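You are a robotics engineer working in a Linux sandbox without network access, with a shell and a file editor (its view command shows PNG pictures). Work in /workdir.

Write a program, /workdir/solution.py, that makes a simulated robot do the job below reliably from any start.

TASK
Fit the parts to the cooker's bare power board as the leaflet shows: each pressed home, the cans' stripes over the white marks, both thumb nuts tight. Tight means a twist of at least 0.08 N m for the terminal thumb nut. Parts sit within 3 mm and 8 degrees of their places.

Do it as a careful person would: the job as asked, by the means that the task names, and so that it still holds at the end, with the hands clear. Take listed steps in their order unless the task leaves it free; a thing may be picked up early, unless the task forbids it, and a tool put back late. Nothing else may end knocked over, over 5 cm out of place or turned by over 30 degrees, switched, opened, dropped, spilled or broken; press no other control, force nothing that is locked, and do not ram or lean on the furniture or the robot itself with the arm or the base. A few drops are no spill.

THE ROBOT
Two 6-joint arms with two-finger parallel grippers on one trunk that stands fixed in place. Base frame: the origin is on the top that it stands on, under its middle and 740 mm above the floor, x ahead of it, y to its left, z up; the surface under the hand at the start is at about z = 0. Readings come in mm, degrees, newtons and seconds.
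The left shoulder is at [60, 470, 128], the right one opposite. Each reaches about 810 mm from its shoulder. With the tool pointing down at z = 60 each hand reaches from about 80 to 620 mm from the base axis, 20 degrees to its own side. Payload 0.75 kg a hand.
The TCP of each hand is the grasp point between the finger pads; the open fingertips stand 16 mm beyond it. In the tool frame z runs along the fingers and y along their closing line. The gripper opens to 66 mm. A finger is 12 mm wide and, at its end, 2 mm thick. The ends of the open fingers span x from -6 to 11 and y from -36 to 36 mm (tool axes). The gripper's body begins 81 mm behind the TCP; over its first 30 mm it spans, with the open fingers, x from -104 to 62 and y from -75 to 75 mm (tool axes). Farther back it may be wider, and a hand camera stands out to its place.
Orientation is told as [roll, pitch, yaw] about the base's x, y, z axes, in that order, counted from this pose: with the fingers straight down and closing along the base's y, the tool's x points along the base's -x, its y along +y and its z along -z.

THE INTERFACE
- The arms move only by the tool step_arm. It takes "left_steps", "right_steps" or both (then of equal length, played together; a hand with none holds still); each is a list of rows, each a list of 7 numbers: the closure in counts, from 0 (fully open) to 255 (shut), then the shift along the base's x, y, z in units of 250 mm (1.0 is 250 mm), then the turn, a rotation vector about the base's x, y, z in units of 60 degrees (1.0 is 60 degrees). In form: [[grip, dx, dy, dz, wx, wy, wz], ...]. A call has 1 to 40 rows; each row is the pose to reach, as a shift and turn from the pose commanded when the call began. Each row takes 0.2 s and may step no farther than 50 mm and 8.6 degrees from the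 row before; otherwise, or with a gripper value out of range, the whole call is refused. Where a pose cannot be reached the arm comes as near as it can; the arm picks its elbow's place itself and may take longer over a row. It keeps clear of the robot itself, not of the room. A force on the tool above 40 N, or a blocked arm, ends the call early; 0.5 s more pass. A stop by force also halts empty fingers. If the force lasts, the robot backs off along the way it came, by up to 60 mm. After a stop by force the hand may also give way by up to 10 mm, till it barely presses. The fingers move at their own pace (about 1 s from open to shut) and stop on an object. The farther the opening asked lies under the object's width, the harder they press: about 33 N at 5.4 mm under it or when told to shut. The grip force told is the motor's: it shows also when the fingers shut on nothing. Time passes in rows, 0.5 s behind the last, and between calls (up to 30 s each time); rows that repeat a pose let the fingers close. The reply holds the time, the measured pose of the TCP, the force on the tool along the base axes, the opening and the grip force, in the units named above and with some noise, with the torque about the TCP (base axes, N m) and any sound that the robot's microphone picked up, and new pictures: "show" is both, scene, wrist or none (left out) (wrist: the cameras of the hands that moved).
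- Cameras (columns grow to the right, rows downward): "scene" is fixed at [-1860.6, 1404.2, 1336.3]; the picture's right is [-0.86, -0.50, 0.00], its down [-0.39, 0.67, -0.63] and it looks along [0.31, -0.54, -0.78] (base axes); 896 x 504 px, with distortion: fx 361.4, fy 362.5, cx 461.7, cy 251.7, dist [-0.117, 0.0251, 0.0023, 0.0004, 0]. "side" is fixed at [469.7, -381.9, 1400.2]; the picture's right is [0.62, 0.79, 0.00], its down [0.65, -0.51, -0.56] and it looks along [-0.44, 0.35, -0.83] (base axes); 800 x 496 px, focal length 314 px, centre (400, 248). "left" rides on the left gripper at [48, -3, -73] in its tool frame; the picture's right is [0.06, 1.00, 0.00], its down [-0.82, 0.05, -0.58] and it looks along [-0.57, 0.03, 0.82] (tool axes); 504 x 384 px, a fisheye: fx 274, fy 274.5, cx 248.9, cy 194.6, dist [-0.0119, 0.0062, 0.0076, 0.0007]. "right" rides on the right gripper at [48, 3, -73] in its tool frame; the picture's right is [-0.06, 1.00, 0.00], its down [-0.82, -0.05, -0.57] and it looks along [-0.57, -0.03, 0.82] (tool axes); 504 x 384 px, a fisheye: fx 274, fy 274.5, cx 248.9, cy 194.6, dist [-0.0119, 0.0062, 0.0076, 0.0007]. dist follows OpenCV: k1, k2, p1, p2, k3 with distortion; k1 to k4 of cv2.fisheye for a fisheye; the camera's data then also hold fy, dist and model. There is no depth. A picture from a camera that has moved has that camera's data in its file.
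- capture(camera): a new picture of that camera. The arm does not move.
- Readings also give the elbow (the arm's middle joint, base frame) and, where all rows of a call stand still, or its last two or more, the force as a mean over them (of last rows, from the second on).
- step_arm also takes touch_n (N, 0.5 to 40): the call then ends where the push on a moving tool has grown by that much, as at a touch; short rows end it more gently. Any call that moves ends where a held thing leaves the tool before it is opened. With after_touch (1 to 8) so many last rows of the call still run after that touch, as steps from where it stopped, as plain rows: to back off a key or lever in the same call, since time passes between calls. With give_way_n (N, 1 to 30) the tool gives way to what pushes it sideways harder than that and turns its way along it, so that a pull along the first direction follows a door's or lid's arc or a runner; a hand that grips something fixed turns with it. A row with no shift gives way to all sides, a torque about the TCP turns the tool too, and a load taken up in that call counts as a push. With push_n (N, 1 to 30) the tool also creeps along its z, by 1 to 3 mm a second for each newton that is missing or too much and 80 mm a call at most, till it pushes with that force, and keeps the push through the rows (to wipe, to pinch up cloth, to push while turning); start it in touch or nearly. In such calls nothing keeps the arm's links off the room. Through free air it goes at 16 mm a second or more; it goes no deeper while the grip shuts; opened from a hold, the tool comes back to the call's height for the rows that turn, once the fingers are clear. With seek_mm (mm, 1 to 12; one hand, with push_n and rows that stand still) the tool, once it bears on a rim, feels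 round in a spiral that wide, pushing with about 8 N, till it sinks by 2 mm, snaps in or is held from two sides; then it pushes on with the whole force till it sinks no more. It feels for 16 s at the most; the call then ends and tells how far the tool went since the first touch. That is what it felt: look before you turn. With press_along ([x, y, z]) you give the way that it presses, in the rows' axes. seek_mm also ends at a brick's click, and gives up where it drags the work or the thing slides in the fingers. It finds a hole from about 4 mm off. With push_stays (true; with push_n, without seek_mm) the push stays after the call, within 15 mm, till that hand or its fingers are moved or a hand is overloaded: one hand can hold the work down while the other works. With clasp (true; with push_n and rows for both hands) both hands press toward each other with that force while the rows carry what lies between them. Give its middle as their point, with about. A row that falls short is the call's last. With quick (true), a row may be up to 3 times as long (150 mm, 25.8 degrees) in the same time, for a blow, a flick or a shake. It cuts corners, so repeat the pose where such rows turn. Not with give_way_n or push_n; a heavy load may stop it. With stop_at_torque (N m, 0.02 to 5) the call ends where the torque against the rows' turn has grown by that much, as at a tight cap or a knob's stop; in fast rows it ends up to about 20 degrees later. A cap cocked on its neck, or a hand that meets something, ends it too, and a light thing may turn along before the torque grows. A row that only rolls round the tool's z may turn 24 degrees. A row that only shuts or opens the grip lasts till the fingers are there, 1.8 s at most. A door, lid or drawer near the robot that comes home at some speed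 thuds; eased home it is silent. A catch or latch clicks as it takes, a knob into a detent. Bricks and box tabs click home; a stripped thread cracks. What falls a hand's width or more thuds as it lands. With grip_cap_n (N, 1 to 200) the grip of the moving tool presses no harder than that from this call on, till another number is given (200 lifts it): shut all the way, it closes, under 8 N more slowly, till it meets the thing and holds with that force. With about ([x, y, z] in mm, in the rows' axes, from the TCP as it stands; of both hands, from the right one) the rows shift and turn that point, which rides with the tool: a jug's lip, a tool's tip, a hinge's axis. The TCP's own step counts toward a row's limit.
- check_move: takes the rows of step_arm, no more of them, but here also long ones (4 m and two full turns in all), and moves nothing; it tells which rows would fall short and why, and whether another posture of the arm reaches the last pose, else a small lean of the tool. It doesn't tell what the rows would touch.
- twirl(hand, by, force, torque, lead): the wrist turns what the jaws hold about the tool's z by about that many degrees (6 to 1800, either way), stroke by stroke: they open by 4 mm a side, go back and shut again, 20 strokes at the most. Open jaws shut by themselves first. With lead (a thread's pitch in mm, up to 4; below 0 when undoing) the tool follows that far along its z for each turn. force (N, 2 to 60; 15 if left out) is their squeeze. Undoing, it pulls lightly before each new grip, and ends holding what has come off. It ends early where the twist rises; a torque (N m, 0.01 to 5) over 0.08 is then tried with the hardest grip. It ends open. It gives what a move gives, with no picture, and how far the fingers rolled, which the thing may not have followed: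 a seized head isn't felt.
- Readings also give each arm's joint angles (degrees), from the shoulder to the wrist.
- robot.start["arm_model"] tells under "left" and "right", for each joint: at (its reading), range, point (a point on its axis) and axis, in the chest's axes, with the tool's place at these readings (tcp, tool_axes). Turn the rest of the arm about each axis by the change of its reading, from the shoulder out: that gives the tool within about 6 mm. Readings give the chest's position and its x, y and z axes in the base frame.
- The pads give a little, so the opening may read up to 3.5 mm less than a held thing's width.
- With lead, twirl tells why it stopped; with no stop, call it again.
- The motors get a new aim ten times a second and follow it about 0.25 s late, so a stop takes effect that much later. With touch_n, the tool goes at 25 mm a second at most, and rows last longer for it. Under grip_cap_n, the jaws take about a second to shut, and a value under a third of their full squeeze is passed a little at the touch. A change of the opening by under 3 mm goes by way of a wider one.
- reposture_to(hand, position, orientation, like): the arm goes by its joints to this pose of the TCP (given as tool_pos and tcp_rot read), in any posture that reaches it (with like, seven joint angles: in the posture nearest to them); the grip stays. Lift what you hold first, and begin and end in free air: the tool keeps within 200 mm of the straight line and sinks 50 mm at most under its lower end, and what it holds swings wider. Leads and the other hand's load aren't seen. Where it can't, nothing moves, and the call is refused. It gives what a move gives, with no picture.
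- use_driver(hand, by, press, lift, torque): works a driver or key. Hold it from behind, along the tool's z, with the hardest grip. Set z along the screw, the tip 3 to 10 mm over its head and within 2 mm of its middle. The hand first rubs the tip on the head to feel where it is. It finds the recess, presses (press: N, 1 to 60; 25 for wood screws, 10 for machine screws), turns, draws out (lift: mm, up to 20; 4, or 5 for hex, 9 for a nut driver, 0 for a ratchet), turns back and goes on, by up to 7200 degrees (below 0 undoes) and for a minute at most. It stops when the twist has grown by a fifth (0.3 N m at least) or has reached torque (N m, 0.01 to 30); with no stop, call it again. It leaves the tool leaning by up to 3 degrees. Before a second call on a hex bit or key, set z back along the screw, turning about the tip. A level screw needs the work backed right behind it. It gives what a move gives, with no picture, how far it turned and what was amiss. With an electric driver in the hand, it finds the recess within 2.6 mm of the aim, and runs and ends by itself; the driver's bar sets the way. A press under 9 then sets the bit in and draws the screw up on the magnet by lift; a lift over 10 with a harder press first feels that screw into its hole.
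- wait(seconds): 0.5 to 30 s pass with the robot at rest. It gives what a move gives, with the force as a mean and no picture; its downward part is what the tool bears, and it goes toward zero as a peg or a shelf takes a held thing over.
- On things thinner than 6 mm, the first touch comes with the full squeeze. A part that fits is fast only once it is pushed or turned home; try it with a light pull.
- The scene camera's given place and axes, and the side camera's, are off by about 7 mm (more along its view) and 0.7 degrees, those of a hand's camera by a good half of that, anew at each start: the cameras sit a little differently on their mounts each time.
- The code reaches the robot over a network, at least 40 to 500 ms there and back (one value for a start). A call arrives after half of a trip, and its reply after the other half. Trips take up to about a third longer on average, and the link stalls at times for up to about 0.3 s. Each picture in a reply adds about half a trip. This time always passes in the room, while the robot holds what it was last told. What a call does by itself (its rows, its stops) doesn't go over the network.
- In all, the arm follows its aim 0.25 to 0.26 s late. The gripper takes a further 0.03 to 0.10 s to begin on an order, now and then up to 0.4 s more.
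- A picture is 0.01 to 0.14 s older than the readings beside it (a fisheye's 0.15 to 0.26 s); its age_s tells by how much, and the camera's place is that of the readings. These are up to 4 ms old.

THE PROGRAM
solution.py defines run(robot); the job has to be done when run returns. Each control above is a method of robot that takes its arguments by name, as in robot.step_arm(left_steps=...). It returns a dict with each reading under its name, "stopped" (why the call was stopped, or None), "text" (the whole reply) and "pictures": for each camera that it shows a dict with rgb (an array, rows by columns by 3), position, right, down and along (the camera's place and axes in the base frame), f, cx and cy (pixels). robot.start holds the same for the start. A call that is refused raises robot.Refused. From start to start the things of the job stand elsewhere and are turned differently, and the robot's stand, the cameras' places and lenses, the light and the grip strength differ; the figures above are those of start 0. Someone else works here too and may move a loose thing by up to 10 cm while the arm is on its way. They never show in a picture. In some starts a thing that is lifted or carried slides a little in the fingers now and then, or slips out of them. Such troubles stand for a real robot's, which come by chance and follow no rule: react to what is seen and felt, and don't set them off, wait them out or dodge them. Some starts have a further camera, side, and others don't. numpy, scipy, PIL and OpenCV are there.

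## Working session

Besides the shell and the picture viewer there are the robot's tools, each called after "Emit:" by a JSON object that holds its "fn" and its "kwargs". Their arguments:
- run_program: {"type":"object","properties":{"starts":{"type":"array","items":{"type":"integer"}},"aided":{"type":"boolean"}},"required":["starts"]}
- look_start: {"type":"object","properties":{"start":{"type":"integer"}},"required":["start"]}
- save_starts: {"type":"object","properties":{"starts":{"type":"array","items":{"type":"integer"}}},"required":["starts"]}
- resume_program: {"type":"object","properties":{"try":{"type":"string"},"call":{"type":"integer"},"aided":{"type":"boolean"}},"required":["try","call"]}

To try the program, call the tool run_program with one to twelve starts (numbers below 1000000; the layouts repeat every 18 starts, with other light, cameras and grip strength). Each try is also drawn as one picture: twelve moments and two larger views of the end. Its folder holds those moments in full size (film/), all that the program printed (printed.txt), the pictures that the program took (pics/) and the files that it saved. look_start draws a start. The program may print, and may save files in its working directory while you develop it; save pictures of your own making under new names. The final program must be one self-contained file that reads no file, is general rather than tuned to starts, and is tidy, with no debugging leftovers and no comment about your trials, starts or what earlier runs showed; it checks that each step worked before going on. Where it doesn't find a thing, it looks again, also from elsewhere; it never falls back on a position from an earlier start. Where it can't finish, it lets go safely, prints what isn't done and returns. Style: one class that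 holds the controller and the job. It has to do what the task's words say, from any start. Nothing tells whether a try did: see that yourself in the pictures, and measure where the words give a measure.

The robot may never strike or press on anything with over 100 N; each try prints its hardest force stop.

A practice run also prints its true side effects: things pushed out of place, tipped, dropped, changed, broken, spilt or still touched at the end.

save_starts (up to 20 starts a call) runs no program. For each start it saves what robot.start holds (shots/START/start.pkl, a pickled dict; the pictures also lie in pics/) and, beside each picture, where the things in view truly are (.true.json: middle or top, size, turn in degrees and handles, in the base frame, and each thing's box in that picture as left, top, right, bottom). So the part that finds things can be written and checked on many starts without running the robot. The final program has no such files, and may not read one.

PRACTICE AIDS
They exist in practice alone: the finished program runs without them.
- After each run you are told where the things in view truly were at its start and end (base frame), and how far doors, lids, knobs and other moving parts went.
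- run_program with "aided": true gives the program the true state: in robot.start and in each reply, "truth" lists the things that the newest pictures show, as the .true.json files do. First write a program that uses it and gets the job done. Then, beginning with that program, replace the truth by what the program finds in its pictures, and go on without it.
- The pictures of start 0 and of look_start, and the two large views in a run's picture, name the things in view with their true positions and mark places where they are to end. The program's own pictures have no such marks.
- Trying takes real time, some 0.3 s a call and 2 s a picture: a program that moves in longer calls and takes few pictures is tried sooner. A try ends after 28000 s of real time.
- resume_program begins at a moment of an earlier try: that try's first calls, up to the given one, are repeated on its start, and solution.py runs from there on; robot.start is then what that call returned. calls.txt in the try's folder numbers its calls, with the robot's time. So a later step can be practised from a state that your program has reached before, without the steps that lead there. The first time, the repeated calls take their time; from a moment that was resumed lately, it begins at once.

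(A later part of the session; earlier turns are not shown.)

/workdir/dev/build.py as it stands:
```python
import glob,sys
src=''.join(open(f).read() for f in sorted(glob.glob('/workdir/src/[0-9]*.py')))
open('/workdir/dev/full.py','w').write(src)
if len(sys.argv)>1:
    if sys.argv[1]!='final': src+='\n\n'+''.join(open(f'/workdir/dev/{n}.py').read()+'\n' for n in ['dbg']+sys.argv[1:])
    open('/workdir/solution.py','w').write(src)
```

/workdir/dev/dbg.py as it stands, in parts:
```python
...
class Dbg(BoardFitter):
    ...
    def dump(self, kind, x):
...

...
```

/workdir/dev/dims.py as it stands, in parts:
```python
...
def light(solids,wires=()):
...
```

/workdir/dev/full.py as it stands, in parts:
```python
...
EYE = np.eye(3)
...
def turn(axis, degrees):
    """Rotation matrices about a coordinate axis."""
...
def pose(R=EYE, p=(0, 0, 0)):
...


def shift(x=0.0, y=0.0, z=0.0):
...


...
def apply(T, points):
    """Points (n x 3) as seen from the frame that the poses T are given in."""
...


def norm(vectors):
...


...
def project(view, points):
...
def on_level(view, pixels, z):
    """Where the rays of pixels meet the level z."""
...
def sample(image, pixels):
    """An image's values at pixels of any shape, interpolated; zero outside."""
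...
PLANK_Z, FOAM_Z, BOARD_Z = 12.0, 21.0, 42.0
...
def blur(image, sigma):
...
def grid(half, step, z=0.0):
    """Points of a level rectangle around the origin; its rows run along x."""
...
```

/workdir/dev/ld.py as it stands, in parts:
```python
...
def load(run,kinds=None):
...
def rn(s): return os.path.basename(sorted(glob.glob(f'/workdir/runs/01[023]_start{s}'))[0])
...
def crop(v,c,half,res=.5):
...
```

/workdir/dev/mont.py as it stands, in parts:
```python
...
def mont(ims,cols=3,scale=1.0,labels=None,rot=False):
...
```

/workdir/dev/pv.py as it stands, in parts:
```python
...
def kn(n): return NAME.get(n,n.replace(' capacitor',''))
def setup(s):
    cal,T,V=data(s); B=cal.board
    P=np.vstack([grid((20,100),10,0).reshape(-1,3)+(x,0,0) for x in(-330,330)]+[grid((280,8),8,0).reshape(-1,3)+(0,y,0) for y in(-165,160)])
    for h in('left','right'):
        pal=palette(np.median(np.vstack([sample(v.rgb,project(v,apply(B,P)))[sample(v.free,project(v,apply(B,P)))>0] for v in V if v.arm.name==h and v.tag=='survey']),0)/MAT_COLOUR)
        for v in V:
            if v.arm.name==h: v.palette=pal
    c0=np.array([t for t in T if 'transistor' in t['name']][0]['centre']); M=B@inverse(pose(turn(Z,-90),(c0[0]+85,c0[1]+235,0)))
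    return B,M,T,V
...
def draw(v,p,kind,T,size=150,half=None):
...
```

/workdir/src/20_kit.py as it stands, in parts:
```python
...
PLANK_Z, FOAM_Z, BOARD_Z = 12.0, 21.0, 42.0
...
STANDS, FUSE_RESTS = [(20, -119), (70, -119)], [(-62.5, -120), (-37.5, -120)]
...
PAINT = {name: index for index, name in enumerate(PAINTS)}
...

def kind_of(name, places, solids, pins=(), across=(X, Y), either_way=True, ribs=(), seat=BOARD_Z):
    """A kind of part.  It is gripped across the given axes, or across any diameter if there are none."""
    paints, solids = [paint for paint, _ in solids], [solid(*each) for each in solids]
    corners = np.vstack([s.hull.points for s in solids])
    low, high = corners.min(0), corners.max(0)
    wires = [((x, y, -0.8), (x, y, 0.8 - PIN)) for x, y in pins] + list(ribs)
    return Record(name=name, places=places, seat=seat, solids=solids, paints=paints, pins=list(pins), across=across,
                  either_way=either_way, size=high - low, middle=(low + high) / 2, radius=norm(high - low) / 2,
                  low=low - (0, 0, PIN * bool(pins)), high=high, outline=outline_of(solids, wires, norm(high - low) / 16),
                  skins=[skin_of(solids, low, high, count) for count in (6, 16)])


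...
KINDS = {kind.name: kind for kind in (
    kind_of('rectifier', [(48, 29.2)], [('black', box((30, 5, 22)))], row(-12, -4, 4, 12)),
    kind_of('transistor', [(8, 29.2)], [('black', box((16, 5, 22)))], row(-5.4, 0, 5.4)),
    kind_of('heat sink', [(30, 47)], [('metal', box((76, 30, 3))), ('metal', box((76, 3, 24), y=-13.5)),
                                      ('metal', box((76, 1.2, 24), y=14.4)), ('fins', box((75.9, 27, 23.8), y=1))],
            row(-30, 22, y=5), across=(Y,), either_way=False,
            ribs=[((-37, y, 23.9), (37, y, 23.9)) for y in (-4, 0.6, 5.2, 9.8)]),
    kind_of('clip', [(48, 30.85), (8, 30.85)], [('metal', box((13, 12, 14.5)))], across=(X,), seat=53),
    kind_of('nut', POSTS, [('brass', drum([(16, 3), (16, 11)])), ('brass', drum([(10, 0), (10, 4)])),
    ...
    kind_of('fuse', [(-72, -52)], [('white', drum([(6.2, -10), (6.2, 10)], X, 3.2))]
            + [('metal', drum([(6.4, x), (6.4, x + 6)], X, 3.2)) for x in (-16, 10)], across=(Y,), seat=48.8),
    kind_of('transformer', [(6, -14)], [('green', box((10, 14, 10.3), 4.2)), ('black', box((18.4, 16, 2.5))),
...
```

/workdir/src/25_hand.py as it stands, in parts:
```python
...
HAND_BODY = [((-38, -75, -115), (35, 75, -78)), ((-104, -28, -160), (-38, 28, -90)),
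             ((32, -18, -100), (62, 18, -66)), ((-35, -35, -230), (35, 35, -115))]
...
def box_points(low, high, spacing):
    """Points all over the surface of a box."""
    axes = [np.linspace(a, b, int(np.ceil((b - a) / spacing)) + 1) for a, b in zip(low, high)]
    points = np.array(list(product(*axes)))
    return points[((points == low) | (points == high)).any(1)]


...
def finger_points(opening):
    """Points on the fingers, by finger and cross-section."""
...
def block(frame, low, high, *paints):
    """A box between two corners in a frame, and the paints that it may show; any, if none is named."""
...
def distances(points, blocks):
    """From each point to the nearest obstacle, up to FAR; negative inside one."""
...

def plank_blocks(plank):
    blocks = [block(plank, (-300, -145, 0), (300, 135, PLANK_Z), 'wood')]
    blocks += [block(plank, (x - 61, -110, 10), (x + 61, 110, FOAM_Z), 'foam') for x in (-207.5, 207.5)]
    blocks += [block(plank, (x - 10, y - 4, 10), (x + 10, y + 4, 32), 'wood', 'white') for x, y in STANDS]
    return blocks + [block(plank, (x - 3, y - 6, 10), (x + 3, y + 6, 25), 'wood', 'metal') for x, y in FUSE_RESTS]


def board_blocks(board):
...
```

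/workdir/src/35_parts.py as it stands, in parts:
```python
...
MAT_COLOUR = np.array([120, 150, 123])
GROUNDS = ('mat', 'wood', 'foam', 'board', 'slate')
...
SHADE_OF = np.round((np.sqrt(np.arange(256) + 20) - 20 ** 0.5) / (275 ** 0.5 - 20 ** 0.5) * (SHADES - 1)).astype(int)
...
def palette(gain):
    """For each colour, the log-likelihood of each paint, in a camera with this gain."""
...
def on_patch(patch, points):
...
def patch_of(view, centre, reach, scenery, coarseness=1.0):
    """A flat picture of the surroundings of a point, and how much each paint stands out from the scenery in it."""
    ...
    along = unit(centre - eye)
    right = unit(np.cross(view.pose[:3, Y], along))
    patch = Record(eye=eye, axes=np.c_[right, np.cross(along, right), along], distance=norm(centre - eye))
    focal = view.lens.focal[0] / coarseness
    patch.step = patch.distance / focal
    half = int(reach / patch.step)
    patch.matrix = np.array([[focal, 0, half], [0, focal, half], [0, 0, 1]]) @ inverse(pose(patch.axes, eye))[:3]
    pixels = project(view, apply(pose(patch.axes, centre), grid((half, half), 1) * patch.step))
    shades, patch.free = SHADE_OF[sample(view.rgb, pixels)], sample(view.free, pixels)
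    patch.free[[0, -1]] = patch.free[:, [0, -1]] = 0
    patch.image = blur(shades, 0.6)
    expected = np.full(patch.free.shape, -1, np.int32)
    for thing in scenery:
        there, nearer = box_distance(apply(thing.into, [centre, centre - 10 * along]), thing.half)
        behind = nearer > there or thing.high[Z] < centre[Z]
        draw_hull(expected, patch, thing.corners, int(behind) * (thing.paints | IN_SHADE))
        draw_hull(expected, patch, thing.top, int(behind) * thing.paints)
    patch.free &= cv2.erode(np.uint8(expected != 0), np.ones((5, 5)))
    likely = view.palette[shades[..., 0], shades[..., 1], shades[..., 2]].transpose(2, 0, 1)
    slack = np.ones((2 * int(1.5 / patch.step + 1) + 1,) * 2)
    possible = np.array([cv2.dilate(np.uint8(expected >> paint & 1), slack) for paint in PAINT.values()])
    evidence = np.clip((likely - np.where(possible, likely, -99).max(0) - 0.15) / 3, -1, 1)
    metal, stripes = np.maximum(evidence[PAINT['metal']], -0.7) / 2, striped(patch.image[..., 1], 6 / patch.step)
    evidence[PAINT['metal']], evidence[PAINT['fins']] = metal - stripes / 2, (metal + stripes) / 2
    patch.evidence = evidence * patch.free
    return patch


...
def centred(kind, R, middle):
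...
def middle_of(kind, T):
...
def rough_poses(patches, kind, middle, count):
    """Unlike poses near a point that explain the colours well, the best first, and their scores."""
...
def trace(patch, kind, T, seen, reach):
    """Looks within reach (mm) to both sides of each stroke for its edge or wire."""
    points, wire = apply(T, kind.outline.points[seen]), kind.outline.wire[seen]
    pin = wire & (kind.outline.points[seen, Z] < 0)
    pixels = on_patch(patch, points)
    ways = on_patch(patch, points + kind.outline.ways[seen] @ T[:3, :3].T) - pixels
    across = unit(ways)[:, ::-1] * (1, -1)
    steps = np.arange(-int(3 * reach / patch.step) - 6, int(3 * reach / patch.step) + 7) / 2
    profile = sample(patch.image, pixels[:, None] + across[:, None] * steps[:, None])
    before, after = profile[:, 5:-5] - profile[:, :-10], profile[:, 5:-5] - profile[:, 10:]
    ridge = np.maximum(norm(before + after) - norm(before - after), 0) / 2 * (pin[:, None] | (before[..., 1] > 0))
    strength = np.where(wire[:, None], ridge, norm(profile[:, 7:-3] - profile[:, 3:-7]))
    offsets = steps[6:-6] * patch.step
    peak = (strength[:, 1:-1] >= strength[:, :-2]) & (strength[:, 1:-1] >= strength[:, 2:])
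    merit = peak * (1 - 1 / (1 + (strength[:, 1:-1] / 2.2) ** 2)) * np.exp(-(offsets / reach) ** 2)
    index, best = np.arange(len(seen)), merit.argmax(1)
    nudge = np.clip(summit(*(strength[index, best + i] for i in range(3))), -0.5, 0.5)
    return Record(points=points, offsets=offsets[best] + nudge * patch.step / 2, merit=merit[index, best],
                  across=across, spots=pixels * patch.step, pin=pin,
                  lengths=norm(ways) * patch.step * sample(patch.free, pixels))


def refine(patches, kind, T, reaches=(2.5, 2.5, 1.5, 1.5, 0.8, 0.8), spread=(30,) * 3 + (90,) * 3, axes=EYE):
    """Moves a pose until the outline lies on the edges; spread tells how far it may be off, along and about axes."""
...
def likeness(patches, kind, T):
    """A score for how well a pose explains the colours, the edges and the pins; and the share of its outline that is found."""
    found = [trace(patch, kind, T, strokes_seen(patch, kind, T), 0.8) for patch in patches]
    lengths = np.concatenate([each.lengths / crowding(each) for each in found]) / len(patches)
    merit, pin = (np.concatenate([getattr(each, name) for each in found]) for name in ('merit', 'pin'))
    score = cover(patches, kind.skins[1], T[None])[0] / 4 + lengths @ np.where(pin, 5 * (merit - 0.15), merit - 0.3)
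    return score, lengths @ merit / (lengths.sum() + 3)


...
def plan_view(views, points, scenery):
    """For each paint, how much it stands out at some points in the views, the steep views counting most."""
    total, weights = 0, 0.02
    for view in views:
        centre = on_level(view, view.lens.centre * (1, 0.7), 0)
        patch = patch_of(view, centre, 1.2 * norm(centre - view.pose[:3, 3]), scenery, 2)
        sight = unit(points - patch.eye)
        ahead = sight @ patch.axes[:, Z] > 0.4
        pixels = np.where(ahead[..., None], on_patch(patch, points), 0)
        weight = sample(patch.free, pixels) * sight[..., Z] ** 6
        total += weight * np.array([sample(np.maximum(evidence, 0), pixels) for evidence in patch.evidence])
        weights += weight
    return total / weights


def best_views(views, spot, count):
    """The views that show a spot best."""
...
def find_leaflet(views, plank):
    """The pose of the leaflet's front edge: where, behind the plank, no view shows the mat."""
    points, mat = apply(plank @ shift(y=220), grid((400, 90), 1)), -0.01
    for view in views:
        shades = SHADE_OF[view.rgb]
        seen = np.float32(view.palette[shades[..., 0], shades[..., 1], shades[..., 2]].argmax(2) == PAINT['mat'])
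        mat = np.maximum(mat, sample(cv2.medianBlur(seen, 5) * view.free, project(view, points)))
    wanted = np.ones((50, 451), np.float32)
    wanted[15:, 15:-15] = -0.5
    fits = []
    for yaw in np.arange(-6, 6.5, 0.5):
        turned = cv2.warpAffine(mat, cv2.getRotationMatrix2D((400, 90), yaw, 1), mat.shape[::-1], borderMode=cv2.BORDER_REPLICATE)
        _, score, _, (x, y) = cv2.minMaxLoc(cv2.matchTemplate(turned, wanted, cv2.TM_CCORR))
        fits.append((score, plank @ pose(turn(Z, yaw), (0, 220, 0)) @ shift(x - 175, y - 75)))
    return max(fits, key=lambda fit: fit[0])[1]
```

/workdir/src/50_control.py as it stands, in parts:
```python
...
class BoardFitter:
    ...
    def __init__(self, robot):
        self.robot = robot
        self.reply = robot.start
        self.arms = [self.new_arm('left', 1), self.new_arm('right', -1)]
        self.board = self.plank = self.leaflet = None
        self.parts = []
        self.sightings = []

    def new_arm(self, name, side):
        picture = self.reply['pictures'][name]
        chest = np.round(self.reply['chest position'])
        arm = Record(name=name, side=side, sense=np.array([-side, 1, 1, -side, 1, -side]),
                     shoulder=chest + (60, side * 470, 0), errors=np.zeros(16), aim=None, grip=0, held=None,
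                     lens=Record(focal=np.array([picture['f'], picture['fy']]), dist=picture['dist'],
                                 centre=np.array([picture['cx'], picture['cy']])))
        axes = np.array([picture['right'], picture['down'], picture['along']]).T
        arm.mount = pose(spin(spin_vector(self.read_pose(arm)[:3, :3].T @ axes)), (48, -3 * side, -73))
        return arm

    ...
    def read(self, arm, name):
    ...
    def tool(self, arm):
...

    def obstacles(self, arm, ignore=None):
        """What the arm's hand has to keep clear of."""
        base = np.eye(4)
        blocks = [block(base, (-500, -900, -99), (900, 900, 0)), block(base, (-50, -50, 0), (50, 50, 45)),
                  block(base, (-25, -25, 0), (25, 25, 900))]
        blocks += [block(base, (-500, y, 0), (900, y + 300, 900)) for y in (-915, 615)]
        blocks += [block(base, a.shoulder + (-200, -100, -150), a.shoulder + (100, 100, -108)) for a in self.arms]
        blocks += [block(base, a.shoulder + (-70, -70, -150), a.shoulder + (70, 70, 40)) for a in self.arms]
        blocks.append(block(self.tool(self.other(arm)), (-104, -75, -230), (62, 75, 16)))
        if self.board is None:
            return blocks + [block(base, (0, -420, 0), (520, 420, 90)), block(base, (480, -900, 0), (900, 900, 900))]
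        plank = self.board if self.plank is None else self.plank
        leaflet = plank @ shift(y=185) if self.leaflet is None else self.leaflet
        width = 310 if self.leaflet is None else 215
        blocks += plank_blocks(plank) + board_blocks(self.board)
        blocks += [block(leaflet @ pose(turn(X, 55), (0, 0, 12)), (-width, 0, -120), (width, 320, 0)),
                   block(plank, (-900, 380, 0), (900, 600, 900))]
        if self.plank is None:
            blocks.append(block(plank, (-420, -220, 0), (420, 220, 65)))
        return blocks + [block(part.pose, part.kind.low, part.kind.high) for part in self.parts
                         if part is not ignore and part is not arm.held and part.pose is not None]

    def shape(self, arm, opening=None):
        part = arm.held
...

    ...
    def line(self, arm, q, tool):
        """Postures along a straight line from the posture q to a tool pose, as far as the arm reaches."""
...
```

View /tmp/a.png

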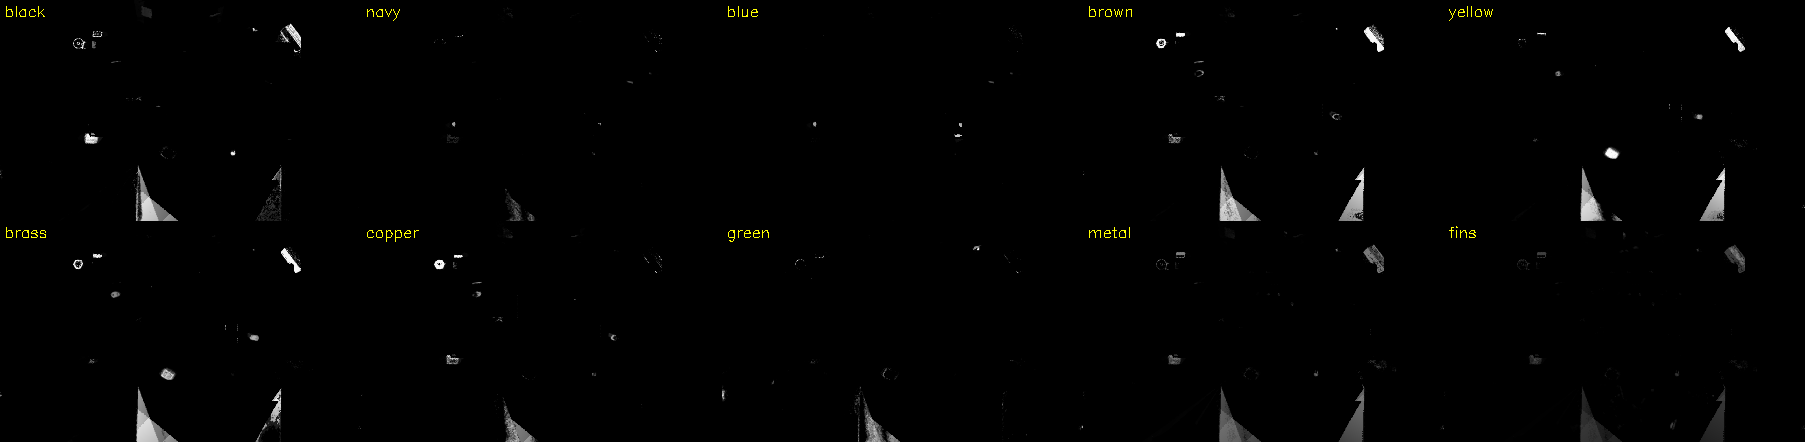

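```bash
cd /workdir/dev; python3 - <<'E'
p='/workdir/src/35_parts.py'; s=open(p).read()
s=s.replace("shift(x - 175, y - 75)","shift(x - 175, y - 79)")
open(p,'w').write(s)
p='/workdir/src/50_control.py'; s=open(p).read()
a=s.index("    def obstacles("); b=s.index("    def shape(")
s=s[:a]+'''    def scenery(self, *ignored):
        """The bench and all that is known to stand on it."""
        base = np.eye(4)
        blocks = [block(base, (-300, -750, -99), (750, 750, 0), 'mat')]
        blocks += [block(base, (-300, y, 0), (750, y + 150, 750)) for y in (-765, 615)]
        blocks += [block(base, (-50, -50, 0), (50, 50, 45)), block(base, (-25, -25, 0), (25, 25, 900))]
        blocks += [block(base, a.shoulder + (-200, -100, -130), a.shoulder + (100, 100, -108)) for a in self.arms]
        blocks += [block(base, a.shoulder + (-70, -70, -130), a.shoulder + (70, 70, 40)) for a in self.arms]
        if self.board is None:
            return blocks + [block(base, (0, -420, 0), (520, 420, 90)), block(base, (480, -750, 0), (750, 750, 750))]
        if self.leaflet is None:
            return blocks + [block(self.board, (-420, -220, 0), (420, 220, 65)), *back_blocks(self.board, self.board @ shift(y=185), 310)]
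        blocks += back_blocks(self.plank, self.leaflet, 212) + plank_blocks(self.plank) + board_blocks(self.board)
        return blocks + [block(part.pose, *part.bounds, *part.kind.paints) for part in self.parts
                         if part.pose is not None and not part.holder and not any(part is other for other in ignored)]

    def obstacles(self, arm, *ignored):
        """What the arm's hand has to keep clear of."""
        other = self.other(arm)
        blocks = self.scenery(*ignored) + hand_blocks(self.tool(other), self.read(other, 'opening'))
        if other.held and not any(other.held is part for part in ignored):
            blocks.append(block(self.tool(other) @ other.held.in_hand, other.held.kind.low, other.held.kind.high))
        return blocks

'''+s[b:]
s=s.replace("self.parts = []\n","""self.parts = [Record(kind=kind, place=shift(*place, kind.seat), pose=None, holder=None, fitted=False,
                             bounds=(kind.low, kind.high)) for kind in KINDS.values() for place in kind.places]
""")
s=s.replace("aim=None, grip=0, held=None,","aim=None, grip=0, held=None, palette=None,")
s=s.rstrip('\n')+'\n\n'
open(p,'w').write(s)
p='/workdir/src/25_hand.py'; s=open(p).read()
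s=s.replace("def plank_blocks",'''def hand_blocks(tool, opening):
    fingers = finger_points(opening)
    pieces = np.concatenate([fingers[:, 1:], fingers[:, :-1]], 2).reshape(-1, 2 * fingers.shape[2], 3)
    return [block(tool, low, high) for low, high in HAND_BODY + list(zip(pieces.min(1), pieces.max(1)))]


def back_blocks(plank, leaflet, half_width):
    """The wall behind the bench and the leaflet that leans before it."""
    return [block(plank, (-750, 370, 0), (750, 520, 750)), block(leaflet, (-half_width, 60, 0), (half_width, 195, 60)),
            block(leaflet @ pose(turn(X, 54)), (-half_width, 0, -1), (half_width, 330, 0)),
            block(leaflet @ pose(turn(X, 54)), (-half_width, 60, -80), (half_width, 330, 0))]


def plank_blocks''')
s=s.replace('''    points = np.array(list(product(*axes)))
''','''    points = np.stack(np.meshgrid(*axes), -1).reshape(-1, 3)
''')
open(p,'w').write(s)
p='/workdir/src/35_parts.py'; s=open(p).read()
s=s.replace("view.palette","view.arm.palette"); open(p,'w').write(s)
p='/workdir/dev/pv.py'; s=open(p).read()
s=s.replace("v.palette=pal","v.arm.palette=pal"); open(p,'w').write(s)
E
cat > /workdir/src/55_search.py <<'E'
    # ---- finding parts

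    def take_stock(self, views):
        """Learns the cameras' colours from the mat, and where the leaflet and the parts lie."""
        self.plank = self.board
        around = grid((340, 170), 10).reshape(-1, 3)
        around = apply(self.plank, around[(abs(around[:, :2]) > (320, 155)).any(1)])
        for arm in self.arms:
            seen = np.vstack([sample(np.dstack([view.rgb, view.free]), project(view, around))
                              for view in views if view.arm is arm])
            arm.palette = palette(np.median(seen[seen[:, 3] > 0, :3], 0) / MAT_COLOUR)
        self.leaflet = find_leaflet(views, self.plank)
        self.spot_parts(self.parts, views)

    def ground(self, points):
        """The points of the bench, plank, foam or board that lie under the given ones."""
        points = points * (1.0, 1.0, 0.0)
        for b in plank_blocks(self.plank)[:3] + board_blocks(self.board)[:2]:
            points[(abs(apply(b.into, points)) < b.half)[..., :2].all(-1), Z] = b.high[Z]
        return points

    def spot_parts(self, parts, views, mistakes=()):
        """Sets the rough poses of parts from pictures of the bench, the most striking parts first."""
        for part in parts:
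            part.pose = None
        points = self.ground(grid((310, 540), 3) + (270, 0, 0)) + np.array([7, 14, 22])[:, None, None, None] * EYE[Z]
        plan = plan_view(views, points, self.scenery())
        open_ground = distances(points[0] + (0, 0, 6), self.scenery() + list(mistakes)) > 0
        for part in sorted(parts, key=lambda part: SEARCH_ORDER.index(part.kind.name)):
            kind = part.kind
            known = [block(other.pose, *other.bounds) for other in self.parts if other.pose is not None]
            free = open_ground & (distances(points, known).min(0) > 3)
            maps = np.array([blur(level * free, kind.radius / 9) for level in plan[PAINT[kind.paints[0]]]])
            peaks = (maps == ndimage.maximum_filter(maps, 9)) & (maps > max(0.25 * maps.max(), 0.02))
            spots = [*points[peaks][np.argsort(-maps[peaks])[:5]], *apply(self.plank, np.reshape(kind.rests, (-1, 3)))]
            best = 0.5
            for spot in spots:
                patches = [patch_of(view, spot, kind.radius + 22, self.scenery(part)) for view in best_views(views, spot, 4)]
                if patches and distances(spot, known + list(mistakes)) > 2:
                    poses = [refine(patches, kind, T) for T in self.starts(kind, patches, spot)]
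                    (score, share), T = max(((likeness(patches, kind, T), T) for T in poses), key=lambda fit: fit[0][0])
                    self.note(kind.name, spot, score, share, len(patches))
                    if score * max(share - 0.2, 0) > best:
                        best, part.pose = score * (share - 0.2), T

    def starts(self, kind, patches, spot):
        """Poses from which to fit a part near a spot: those that suit the colours, and standing ones."""
        poses, _ = rough_poses(patches, kind, spot, 10)
        feet = self.ground(np.array([spot, middle_of(kind, poses[0])]))
        standing = [pose(self.plank[:3, :3], foot + (0, 0, z)) for foot in feet for z in {0, -kind.low[Z]}]
        return [*poses, *standing, centred(kind, self.plank[:3, :3], spot)]

    def note(self, *facts):
        pass

E
python3 - <<'E'
p='/workdir/src/20_kit.py'; s=open(p).read()
s=s.replace("ribs=(), seat=BOARD_Z):","ribs=(), seat=BOARD_Z, rests=()):").replace("seat=seat, solids","seat=seat, rests=rests, solids")
s=s.replace("across=(X,), seat=53)","across=(X,), seat=53,\n            rests=[(x, y, 26.2) for x, y in STANDS])").replace("seat=48.8)","seat=48.8,\n            rests=[(*np.mean(FUSE_RESTS, 0), 24.8)])")
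s=s.rstrip('\n')+"""
SEARCH_ORDER = ['blue box', 'yellow box', 'choke', 'brown can', 'heat sink', 'black box', 'transformer', 'blue can',
                'nut', 'varistor', 'rectifier', 'buzzer', 'transistor', 'fuse', 'clip']


"""
open(p,'w').write(s)
E
python3 build.py; cat > fake.py <<'E'
from pv import *
def fake(s,cls=BoardFitter):
    B,M,T,V=setup(s)
    st=load(rn(s),['start'])[0][2]; F=cls(Record(start=st)); F.board=B
    for a in F.arms:
        a.errors=[v for v in V if v.arm.name==a.name][0].arm.errors
        for v in V:
            if v.arm.name==a.name: v.arm=a
    return F,M,T,V
E
cat > t_sur.py <<'E'
from fake import *
for s in eval(sys.argv[1]):
    F,M,T,V=fake(s); t0=time.time(); N=[]; F.note=lambda *a:N.append(a)
    F.take_stock([v for v in V if v.tag in('survey',)]); line=''
    for p in F.parts:
        k=p.kind; cs=[apply(M,[t['centre']])[0] for t in T if kn(t['name'])==k.name]
        e=999 if p.pose is None else min([norm(c-apply(p.pose,[(k.low+k.high)/2])[0]) for c in cs] or [-1])
        if e>11: line+=' | %s e%.0f '%(k.name,e)+' '.join('%s%.0f/%.0f/%d'%('*'*int(min(norm(np.array(cs)-n[1]))<20),n[2],n[3]*100,n[4]) for n in N if n[0]==k.name and (n[2]*(n[3]-.2)>1 or min(norm(np.array(cs)-n[1]))<20))
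    print(s,'%.0fs'%(time.time()-t0),line[:330],flush=True)
E
python3 t_sur.py "range(20,29)" & python3 t_sur.py "range(29,38)" 1; wait
```

```text
20 26s  | rectifier e215 21/34/2 -35/15/4 -62/15/3 | transistor e999 -27/15/4 -45/13/3 -29/11/3 | clip e472 5/45/3 -12/10/4 *10/45/4 *5/41/4 5/45/3 -12/10/4 *5/41/4 | transformer e539 -31/9/2 15/27/4 *-18/29/2 | blue can e999 *65/48/4
29 35s  | rectifier e421 14/29/2 16/57/4 | transistor e505 15/45/2 -11/8/4 36/48/4 | nut e428 58/60/4 *69/63/4 58/60/4 14/65/4
21 29s  | rectifier e455 -34/17/4 | transistor e549 7/36/4 | varistor e999  | fuse e999 -17/14/4 *-1/50/4 | transformer e999 -9/9/3 -33/7/3 | black box e179 55/33/4
30 36s  | rectifier e219 21/34/4 27/38/4 45/31/4 -49/9/4 | transistor e446 12/31/4 7/39/4 -40/16/4 | heat sink e21 71/26/4 -115/7/4 | fuse e402 16/43/4 -22/13/4 *9/48/4 | transformer e999 -16/6/3 | buzzer e306 11/34/4 13/37/4 | choke e186 56/23/4 30/36/2 114/45/4 82/40/4
22 26s  | rectifier e504 35/44/2 13/43/4 | transistor e335 13/36/4 | clip e470 *3/36/4 *3/37/4 *3/36/4 *3/37/4 | clip e454 *3/36/4 *3/37/4 *3/36/4 *3/37/4 | buzzer e334 
31 28s  | rectifier e776 147/83/1 157/81/1 148/84/1 | transistor e836 47/45/1 115/85/1 107/78/1 | clip e640 31/26/1 30/24/1 22/34/1 *7/42/4 *13/47/4 31/26/1 30/24/1 22/34/1 *7/42/4 | fuse e723 38/33/3 *7/41/4 | transformer e999 *-18/31/3 -103/7/4 | buzzer e333 28/27/1 20/33/2 14/29/3
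23 24s  | rectifier e999 -51/18/4 | transistor e999  | clip e429 6/48/3 *4/37/4 *6/41/4 *4/37/4 *6/41/4 | transformer e999 -19/14/3 -29/12/3 *-41/25/3 -51/10/1 | buzzer e999  | blue can e999 *24/38/4
32 27s  | rectifier e236 18/34/4 | transistor e384  | yellow box e402 -52/18/4 13/38/4 *25/29/4
24 30s  | rectifier e223 21/36/4 | transistor e999 -20/15/4 | heat sink e999 *66/16/4 | clip e392 *1/34/4 *5/41/4 *1/34/4
33 24s  | rectifier e999  | transistor e393 11/36/4 | clip e999 *-2/35/4 *8/44/4 *-2/35/4 | fuse e391 16/31/4 -14/11/3 *1/38/4 | transformer e999 *-9/32/2 -24/14/4 -94/13/4
25 27s  | rectifier e999 -38/16/4 | transistor e558  | clip e999 -13/3/4 *2/38/4 *3/37/4 -13/2/4 *2/38/4 | buzzer e400 
34 27s  | rectifier e221 28/27/4 -34/15/4 | transistor e413 -25/15/4 10/45/4 | blue can e999 *47/49/4 | yellow box e92 101/22/4
26 35s  | transistor e319 12/47/4 5/47/4 10/42/3 | clip e117 *11/47/4 *1/38/4 *1/38/4 | varistor e999  | fuse e358 15/44/4 *5/48/4
35 25s  | rectifier e396 22/43/4 23/54/3 | transistor e324 21/42/4 7/39/3 18/45/4 | varistor e999  | fuse e429 22/42/4 *8/52/4
27 27s  | rectifier e439 18/38/4 31/48/4 15/72/4 | transistor e540 14/35/4 42/57/4 23/62/4
36 25s  | rectifier e438 10/44/4 -43/11/4 | transistor e999 -36/14/4 -27/15/3 | clip e999 -17/8/4 *-1/34/4 *4/41/4 -17/8/4 *-1/34/4 | transformer e507 *4/32/4
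37 22s  | rectifier e492 14/37/4 9/36/4 | transistor e338 8/34/4 | clip e218 11/49/2 *6/39/4 *9/43/4 *6/39/4 *9/43/4 | transformer e999 -40/11/2 *-0/38/2
28 28s  | rectifier e999 -28/16/4 -30/12/4 | transistor e485 20/55/4 | transformer e261 *4/26/4 12/29/4
```

```bash
cd /workdir/dev; cat > z.py <<'E'
from fake import *
ims=[]
for s,idx in ((23,(2,4,10,12)),(30,(0,4,9,12))):
    F,M,T,V=fake(s); F.spot_parts=lambda *a:0; SV=[v for v in V if v.tag=='survey']; F.take_stock(SV)
    for i in idx:
        v=SV[i]; c=on_level(v,v.lens.centre*(1,.7),0); R=1.0*norm(c-v.pose[:3,3]); p=patch_of(v,c,R,F.scenery(),1.25); n=len(p.free)
        e=np.dstack([p.evidence[PAINT[k]] for k in('navy','green','black')])
        ims+=[cv2.resize(crop(v,c,R,2*R/n),(n,n)),np.uint8(np.where(p.free[...,None],np.clip(e*170+85,0,255),60))]
cv2.imwrite('/tmp/a.png',mont(ims,4,1))
E
python3 z.py
```

```text
(no output)
```

View /tmp/a.png

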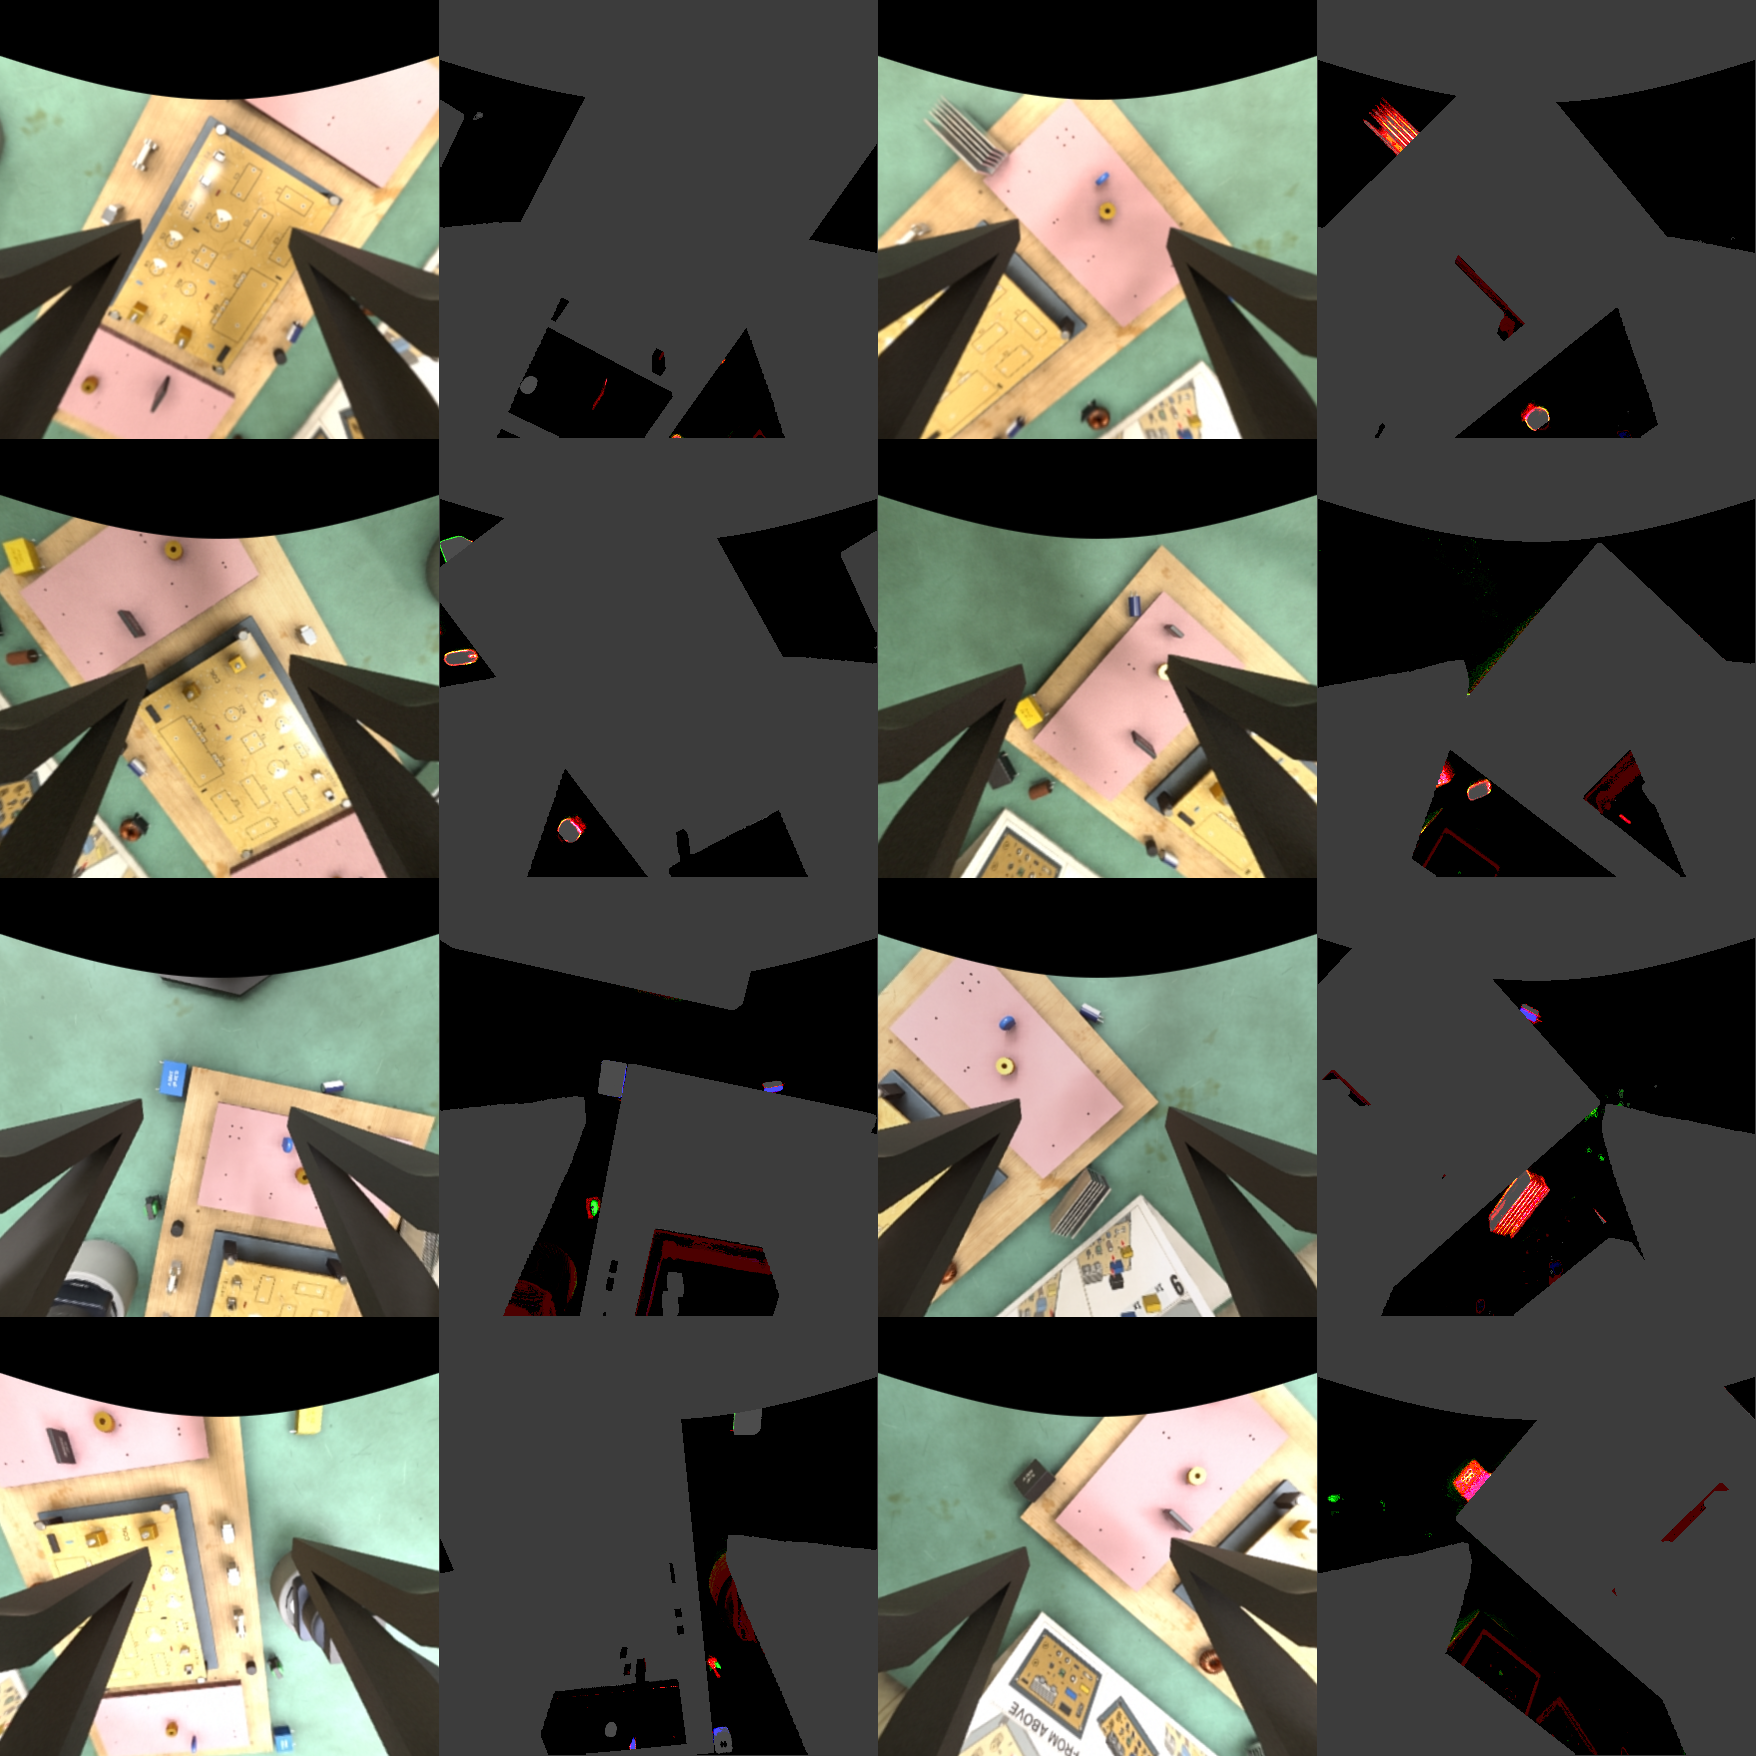

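```bash
cd /workdir/dev; python3 - <<'E'
p='/workdir/src/35_parts.py'; s=open(p).read()
s=s.replace("thing.high[Z] < centre[Z]","thing.high[Z] < max(centre[Z], FOAM_Z + 3)").replace("view.lens.centre * (1, 0.7), 0)","view.lens.centre * (1, 0.8), BOARD_Z + 5)")
s=s.replace("np.where(possible, likely, -99).max(0)","(likely - 4 + 4 * possible).max(0)")
open(p,'w').write(s)
E
python3 build.py; python3 t_sur.py "range(20,29)" & python3 t_sur.py "range(29,38)" 1; wait
```

```text
29 29s  | rectifier e425 12/36/2 23/50/4 | transistor e999 -11/8/4 | clip e435 11/40/1 7/41/4 *9/44/4 *13/50/4 11/40/1 7/41/4 *9/44/4 | nut e428 49/59/4 *56/59/4 49/59/4
20 31s  | rectifier e216  | transistor e126 32/55/4 | heat sink e17 93/21/4 -36/13/4 | nut e239 *48/46/4 | transformer e999 -31/9/2 *-16/30/2 | blue can e999 *60/45/4
30 27s  | rectifier e487 -38/17/4 11/49/2 35/26/4 | clip e344 5/69/4 5/68/4 *9/41/4 *10/43/4 *9/41/4 *10/43/4 | fuse e396 15/38/4 5/68/4 *9/48/4
21 32s  | rectifier e125 48/25/4 -8/7/3 | fuse e417 -17/14/4 4/57/4 *-3/50/4 | black box e182 *36/23/4 -104/12/4 54/41/4 -16/7/3
31 28s  | rectifier e775 148/82/1 138/86/1 148/81/1 72/67/2 | transistor e854 106/78/1 99/80/1 35/51/3 | clip e674 30/25/1 30/28/1 *7/42/4 *13/47/4 30/25/1 30/28/1 *7/42/4 | fuse e723 33/31/3 *7/41/4 | transformer e999 *-4/37/3 -103/7/4 | buzzer e333 
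22 28s  | rectifier e218 14/40/4 7/40/2 | transistor e396 7/53/2 7/36/2 | clip e348 9/33/4 -19/5/4 *3/36/4 *3/37/4 -19/5/4 *3/36/4 *3/37/4 | fuse e426 16/34/3 -15/7/4 *7/44/4
23 23s  | rectifier e231  | transistor e582 *-12/35/4 14/29/2 | clip e385 6/48/3 13/36/4 *4/37/4 *6/41/4 6/48/3 *4/37/4 *6/41/4 | clip e429 6/48/3 13/36/4 *4/37/4 *6/41/4 6/48/3 *4/37/4 *6/41/4 | transformer e999 -27/11/2 -31/10/3 *-40/30/3 -51/10/1
32 32s  | rectifier e232 18/38/4 11/40/4 | transistor e458 6/48/1 -20/6/4 | brown can e360 *62/47/4 84/40/4 26/25/4
24 25s  | transistor e316  | clip e999 -13/2/4 *1/34/4 *5/41/4 -13/2/4 *1/34/4
33 26s  | rectifier e405 28/36/4 | transistor e404 18/45/4 14/38/2 | heat sink e999 -42/16/4 -66/13/2 -92/11/4 | clip e183 16/36/2 *-2/35/4 *8/44/4 *-2/35/4 *8/44/4 | nut e999 *7/27/4 *16/34/3 *7/27/4 | fuse e388 15/29/2 16/34/4 *-1/37/4 | transformer e999 *0/36/2 | buzzer e243 27/39/4 *8/34/4 | brown can e412 *78/43/2 21/25/4 70/48/4 
25 26s  | rectifier e97 25/25/4 | transistor e999  | clip e298 4/56/4 *2/38/4 *3/37/4 *2/38/4 *3/37/4 | transformer e999 -17/11/3 -24/12/2 -60/9/1 *2/29/3 | buzzer e297 22/38/3 *4/50/4 | black box e999 *-1/30/4
34 30s  | rectifier e310 12/56/4 14/34/2 | transistor e578 11/32/2 | clip e331 6/60/4 *11/45/4 *6/42/4 6/60/4 *6/42/4 | transformer e999 -55/8/2 *-10/32/2 -79/10/1
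26 32s  | transistor e411 17/49/3 -28/8/4 | clip e999 *11/47/4 *1/38/4 *1/38/4 | fuse e357 15/47/4 *7/51/4 *3/48/4
35 27s  | rectifier e412 22/45/4 16/39/2 48/46/3 | transistor e442 18/37/4 14/37/2 38/43/3
27 29s  | rectifier e362 9/38/4 | transistor e999 -27/11/4
36 28s  | rectifier e219 8/33/4 | transistor e124 14/46/4 | clip e437 7/36/4 *-1/34/4 *4/41/4 *-1/34/4 *4/41/4 | transformer e999 *0/32/4
37 24s  | rectifier e482  | transformer e999 -54/10/2 *-4/40/2 -27/4/2
28 29s  | rectifier e999  | transistor e999 *-2/45/4 | clip e207 10/39/3 -15/13/4 *5/43/4 *6/43/4 -15/13/4 *5/43/4 *6/43/4 | nut e999 *38/45/3 *-6/40/3 *-6/40/3 | transformer e259 *-16/25/4 13/33/4
```

```bash
cd /workdir/dev; python3 - <<'E'
p='/workdir/src/35_parts.py'; s=open(p).read()
s=s.replace("""    slack = np.ones(""","""    light = rgb.sum(2, np.float32)
    for paint in (PAINT[name] for name in GROUNDS[:3]):
        bare = (expected == 1 << paint) & (patch.free > 0) & (likely[paint] > -9)
        if bare.sum() > 50:
            likely[paint] -= np.clip((0.6 - light / np.median(light[bare])) / 0.05, 0, 4)
    slack = np.ones(""")
s=s.replace("""    shades, patch.free = SHADE_OF[sample(view.rgb, pixels)], sample(view.free, pixels)
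""","""    rgb, patch.free = sample(view.rgb, pixels), sample(view.free, pixels)
    shades = SHADE_OF[rgb]
""")
s=s.replace("lengths=norm(ways) * patch.step * sample(patch.free, pixels))","lengths=norm(ways) * patch.step * sample(patch.free, pixels), whole=norm(ways).sum() * patch.step)")
s=s.replace("lengths @ merit / (lengths.sum() + 3)","lengths @ merit / max(lengths.sum(), 0.5 * np.mean([each.whole for each in found]))")
s=s.replace("""    pixels = on_patch(patch, points)
    ways""","""    pixels, reach = on_patch(patch, points), max(reach, 1.3 * patch.step)
    ways""")
open(p,'w').write(s)
p='/workdir/src/55_search.py'; s=open(p).read()
s=s.replace("self.note(kind.name, spot, score, share, len(patches))","self.note(kind.name, spot, score, share, len(patches), T)")
s=s.replace("spots = [*points[peaks][np.argsort(-maps[peaks])[:5]], *apply(self.plank, np.reshape(kind.rests, (-1, 3)))]","spots = apply(self.plank, kind.rests) if kind.rests and not mistakes else points[peaks][np.argsort(-maps[peaks])[:5]]")
open(p,'w').write(s)
E
cat > t_sur.py <<'E'
from fake import *
ims=[];lab=[]
for s in eval(sys.argv[1]):
    F,M,T,V=fake(s); t0=time.time(); N=[]; F.note=lambda *a:N.append(a)
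    SV=[v for v in V if v.tag in('survey',)]; F.take_stock(SV); line=''
    for p in F.parts:
        k=p.kind; cs=[apply(M,[t['centre']])[0] for t in T if kn(t['name'])==k.name]
        e=999 if p.pose is None else min([norm(c-apply(p.pose,[(k.low+k.high)/2])[0]) for c in cs] or [-1])
        if e>11 and len(cs)>=len(k.places):
            good=lambda n:min(norm(np.array(cs)-n[1]))<20
            line+=' | %s e%.0f '%(k.name,e)+' '.join('%s%.0f/%.0f/%d'%('*'*int(good(n)),n[2],n[3]*100,n[4]) for n in N if n[0]==k.name and (n[5] is p.pose or good(n)))
            for n in N:
                if n[0]==k.name and (n[5] is p.pose or good(n)) and k.name not in('clip','fuse'):
                    for v in (best_views(SV,n[1],2)*2)[:2]: ims.append(draw(v,Record(eye=v.pose[:3,3]),k,n[5],110,k.radius+22)); lab.append('%d %s%s'%(s,'*'*int(good(n)),k.name[:7]))
    print(s,'%.0fs'%(time.time()-t0),line[:230],flush=True)
pickle.dump((ims,lab),open(sys.argv[2],'wb'))
E
cat > sur.sh <<'E'
python3 t_sur.py "range(20,29)" /tmp/s0.pkl & python3 t_sur.py "range(29,38)" /tmp/s1.pkl; wait
python3 -c "
from ld import *
a,b=[pickle.load(open(f'/tmp/s{i}.pkl','rb')) for i in(0,1)]; cv2.imwrite('/tmp/a.png',mont((a[0]+b[0])[:96],16,1,(a[1]+b[1])[:96]))"
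E
python3 build.py; sh sur.sh
```

```text
29 22s 
20 23s  | heat sink e18 149/32/4 | nut e174 *70/70/4 25/34/4 *-6/17/4
21 24s  | rectifier e126 10/41/3 | transistor e127 65/46/4 | nut e999 *72/68/4
30 29s 
31 25s  | rectifier e775 163/87/1 *59/73/3 | transistor e852 116/85/1
22 35s  | rectifier e340 31/50/4 | transistor e350 37/54/4 | buzzer e999 
32 28s  | brown can e361 *83/65/4 110/55/4
23 24s  | transistor e582 48/46/2 *22/55/4
33 21s  | transistor e622 *24/44/4 33/41/2
24 25s 
34 26s  | transistor e582 40/41/2
25 23s 
35 23s 
26 30s  | transformer e999 
36 24s 
27 32s  | transistor e498 54/60/4
37 25s  | rectifier e484 31/40/2
28 25s  | nut e168 *53/60/3 12/29/4
```

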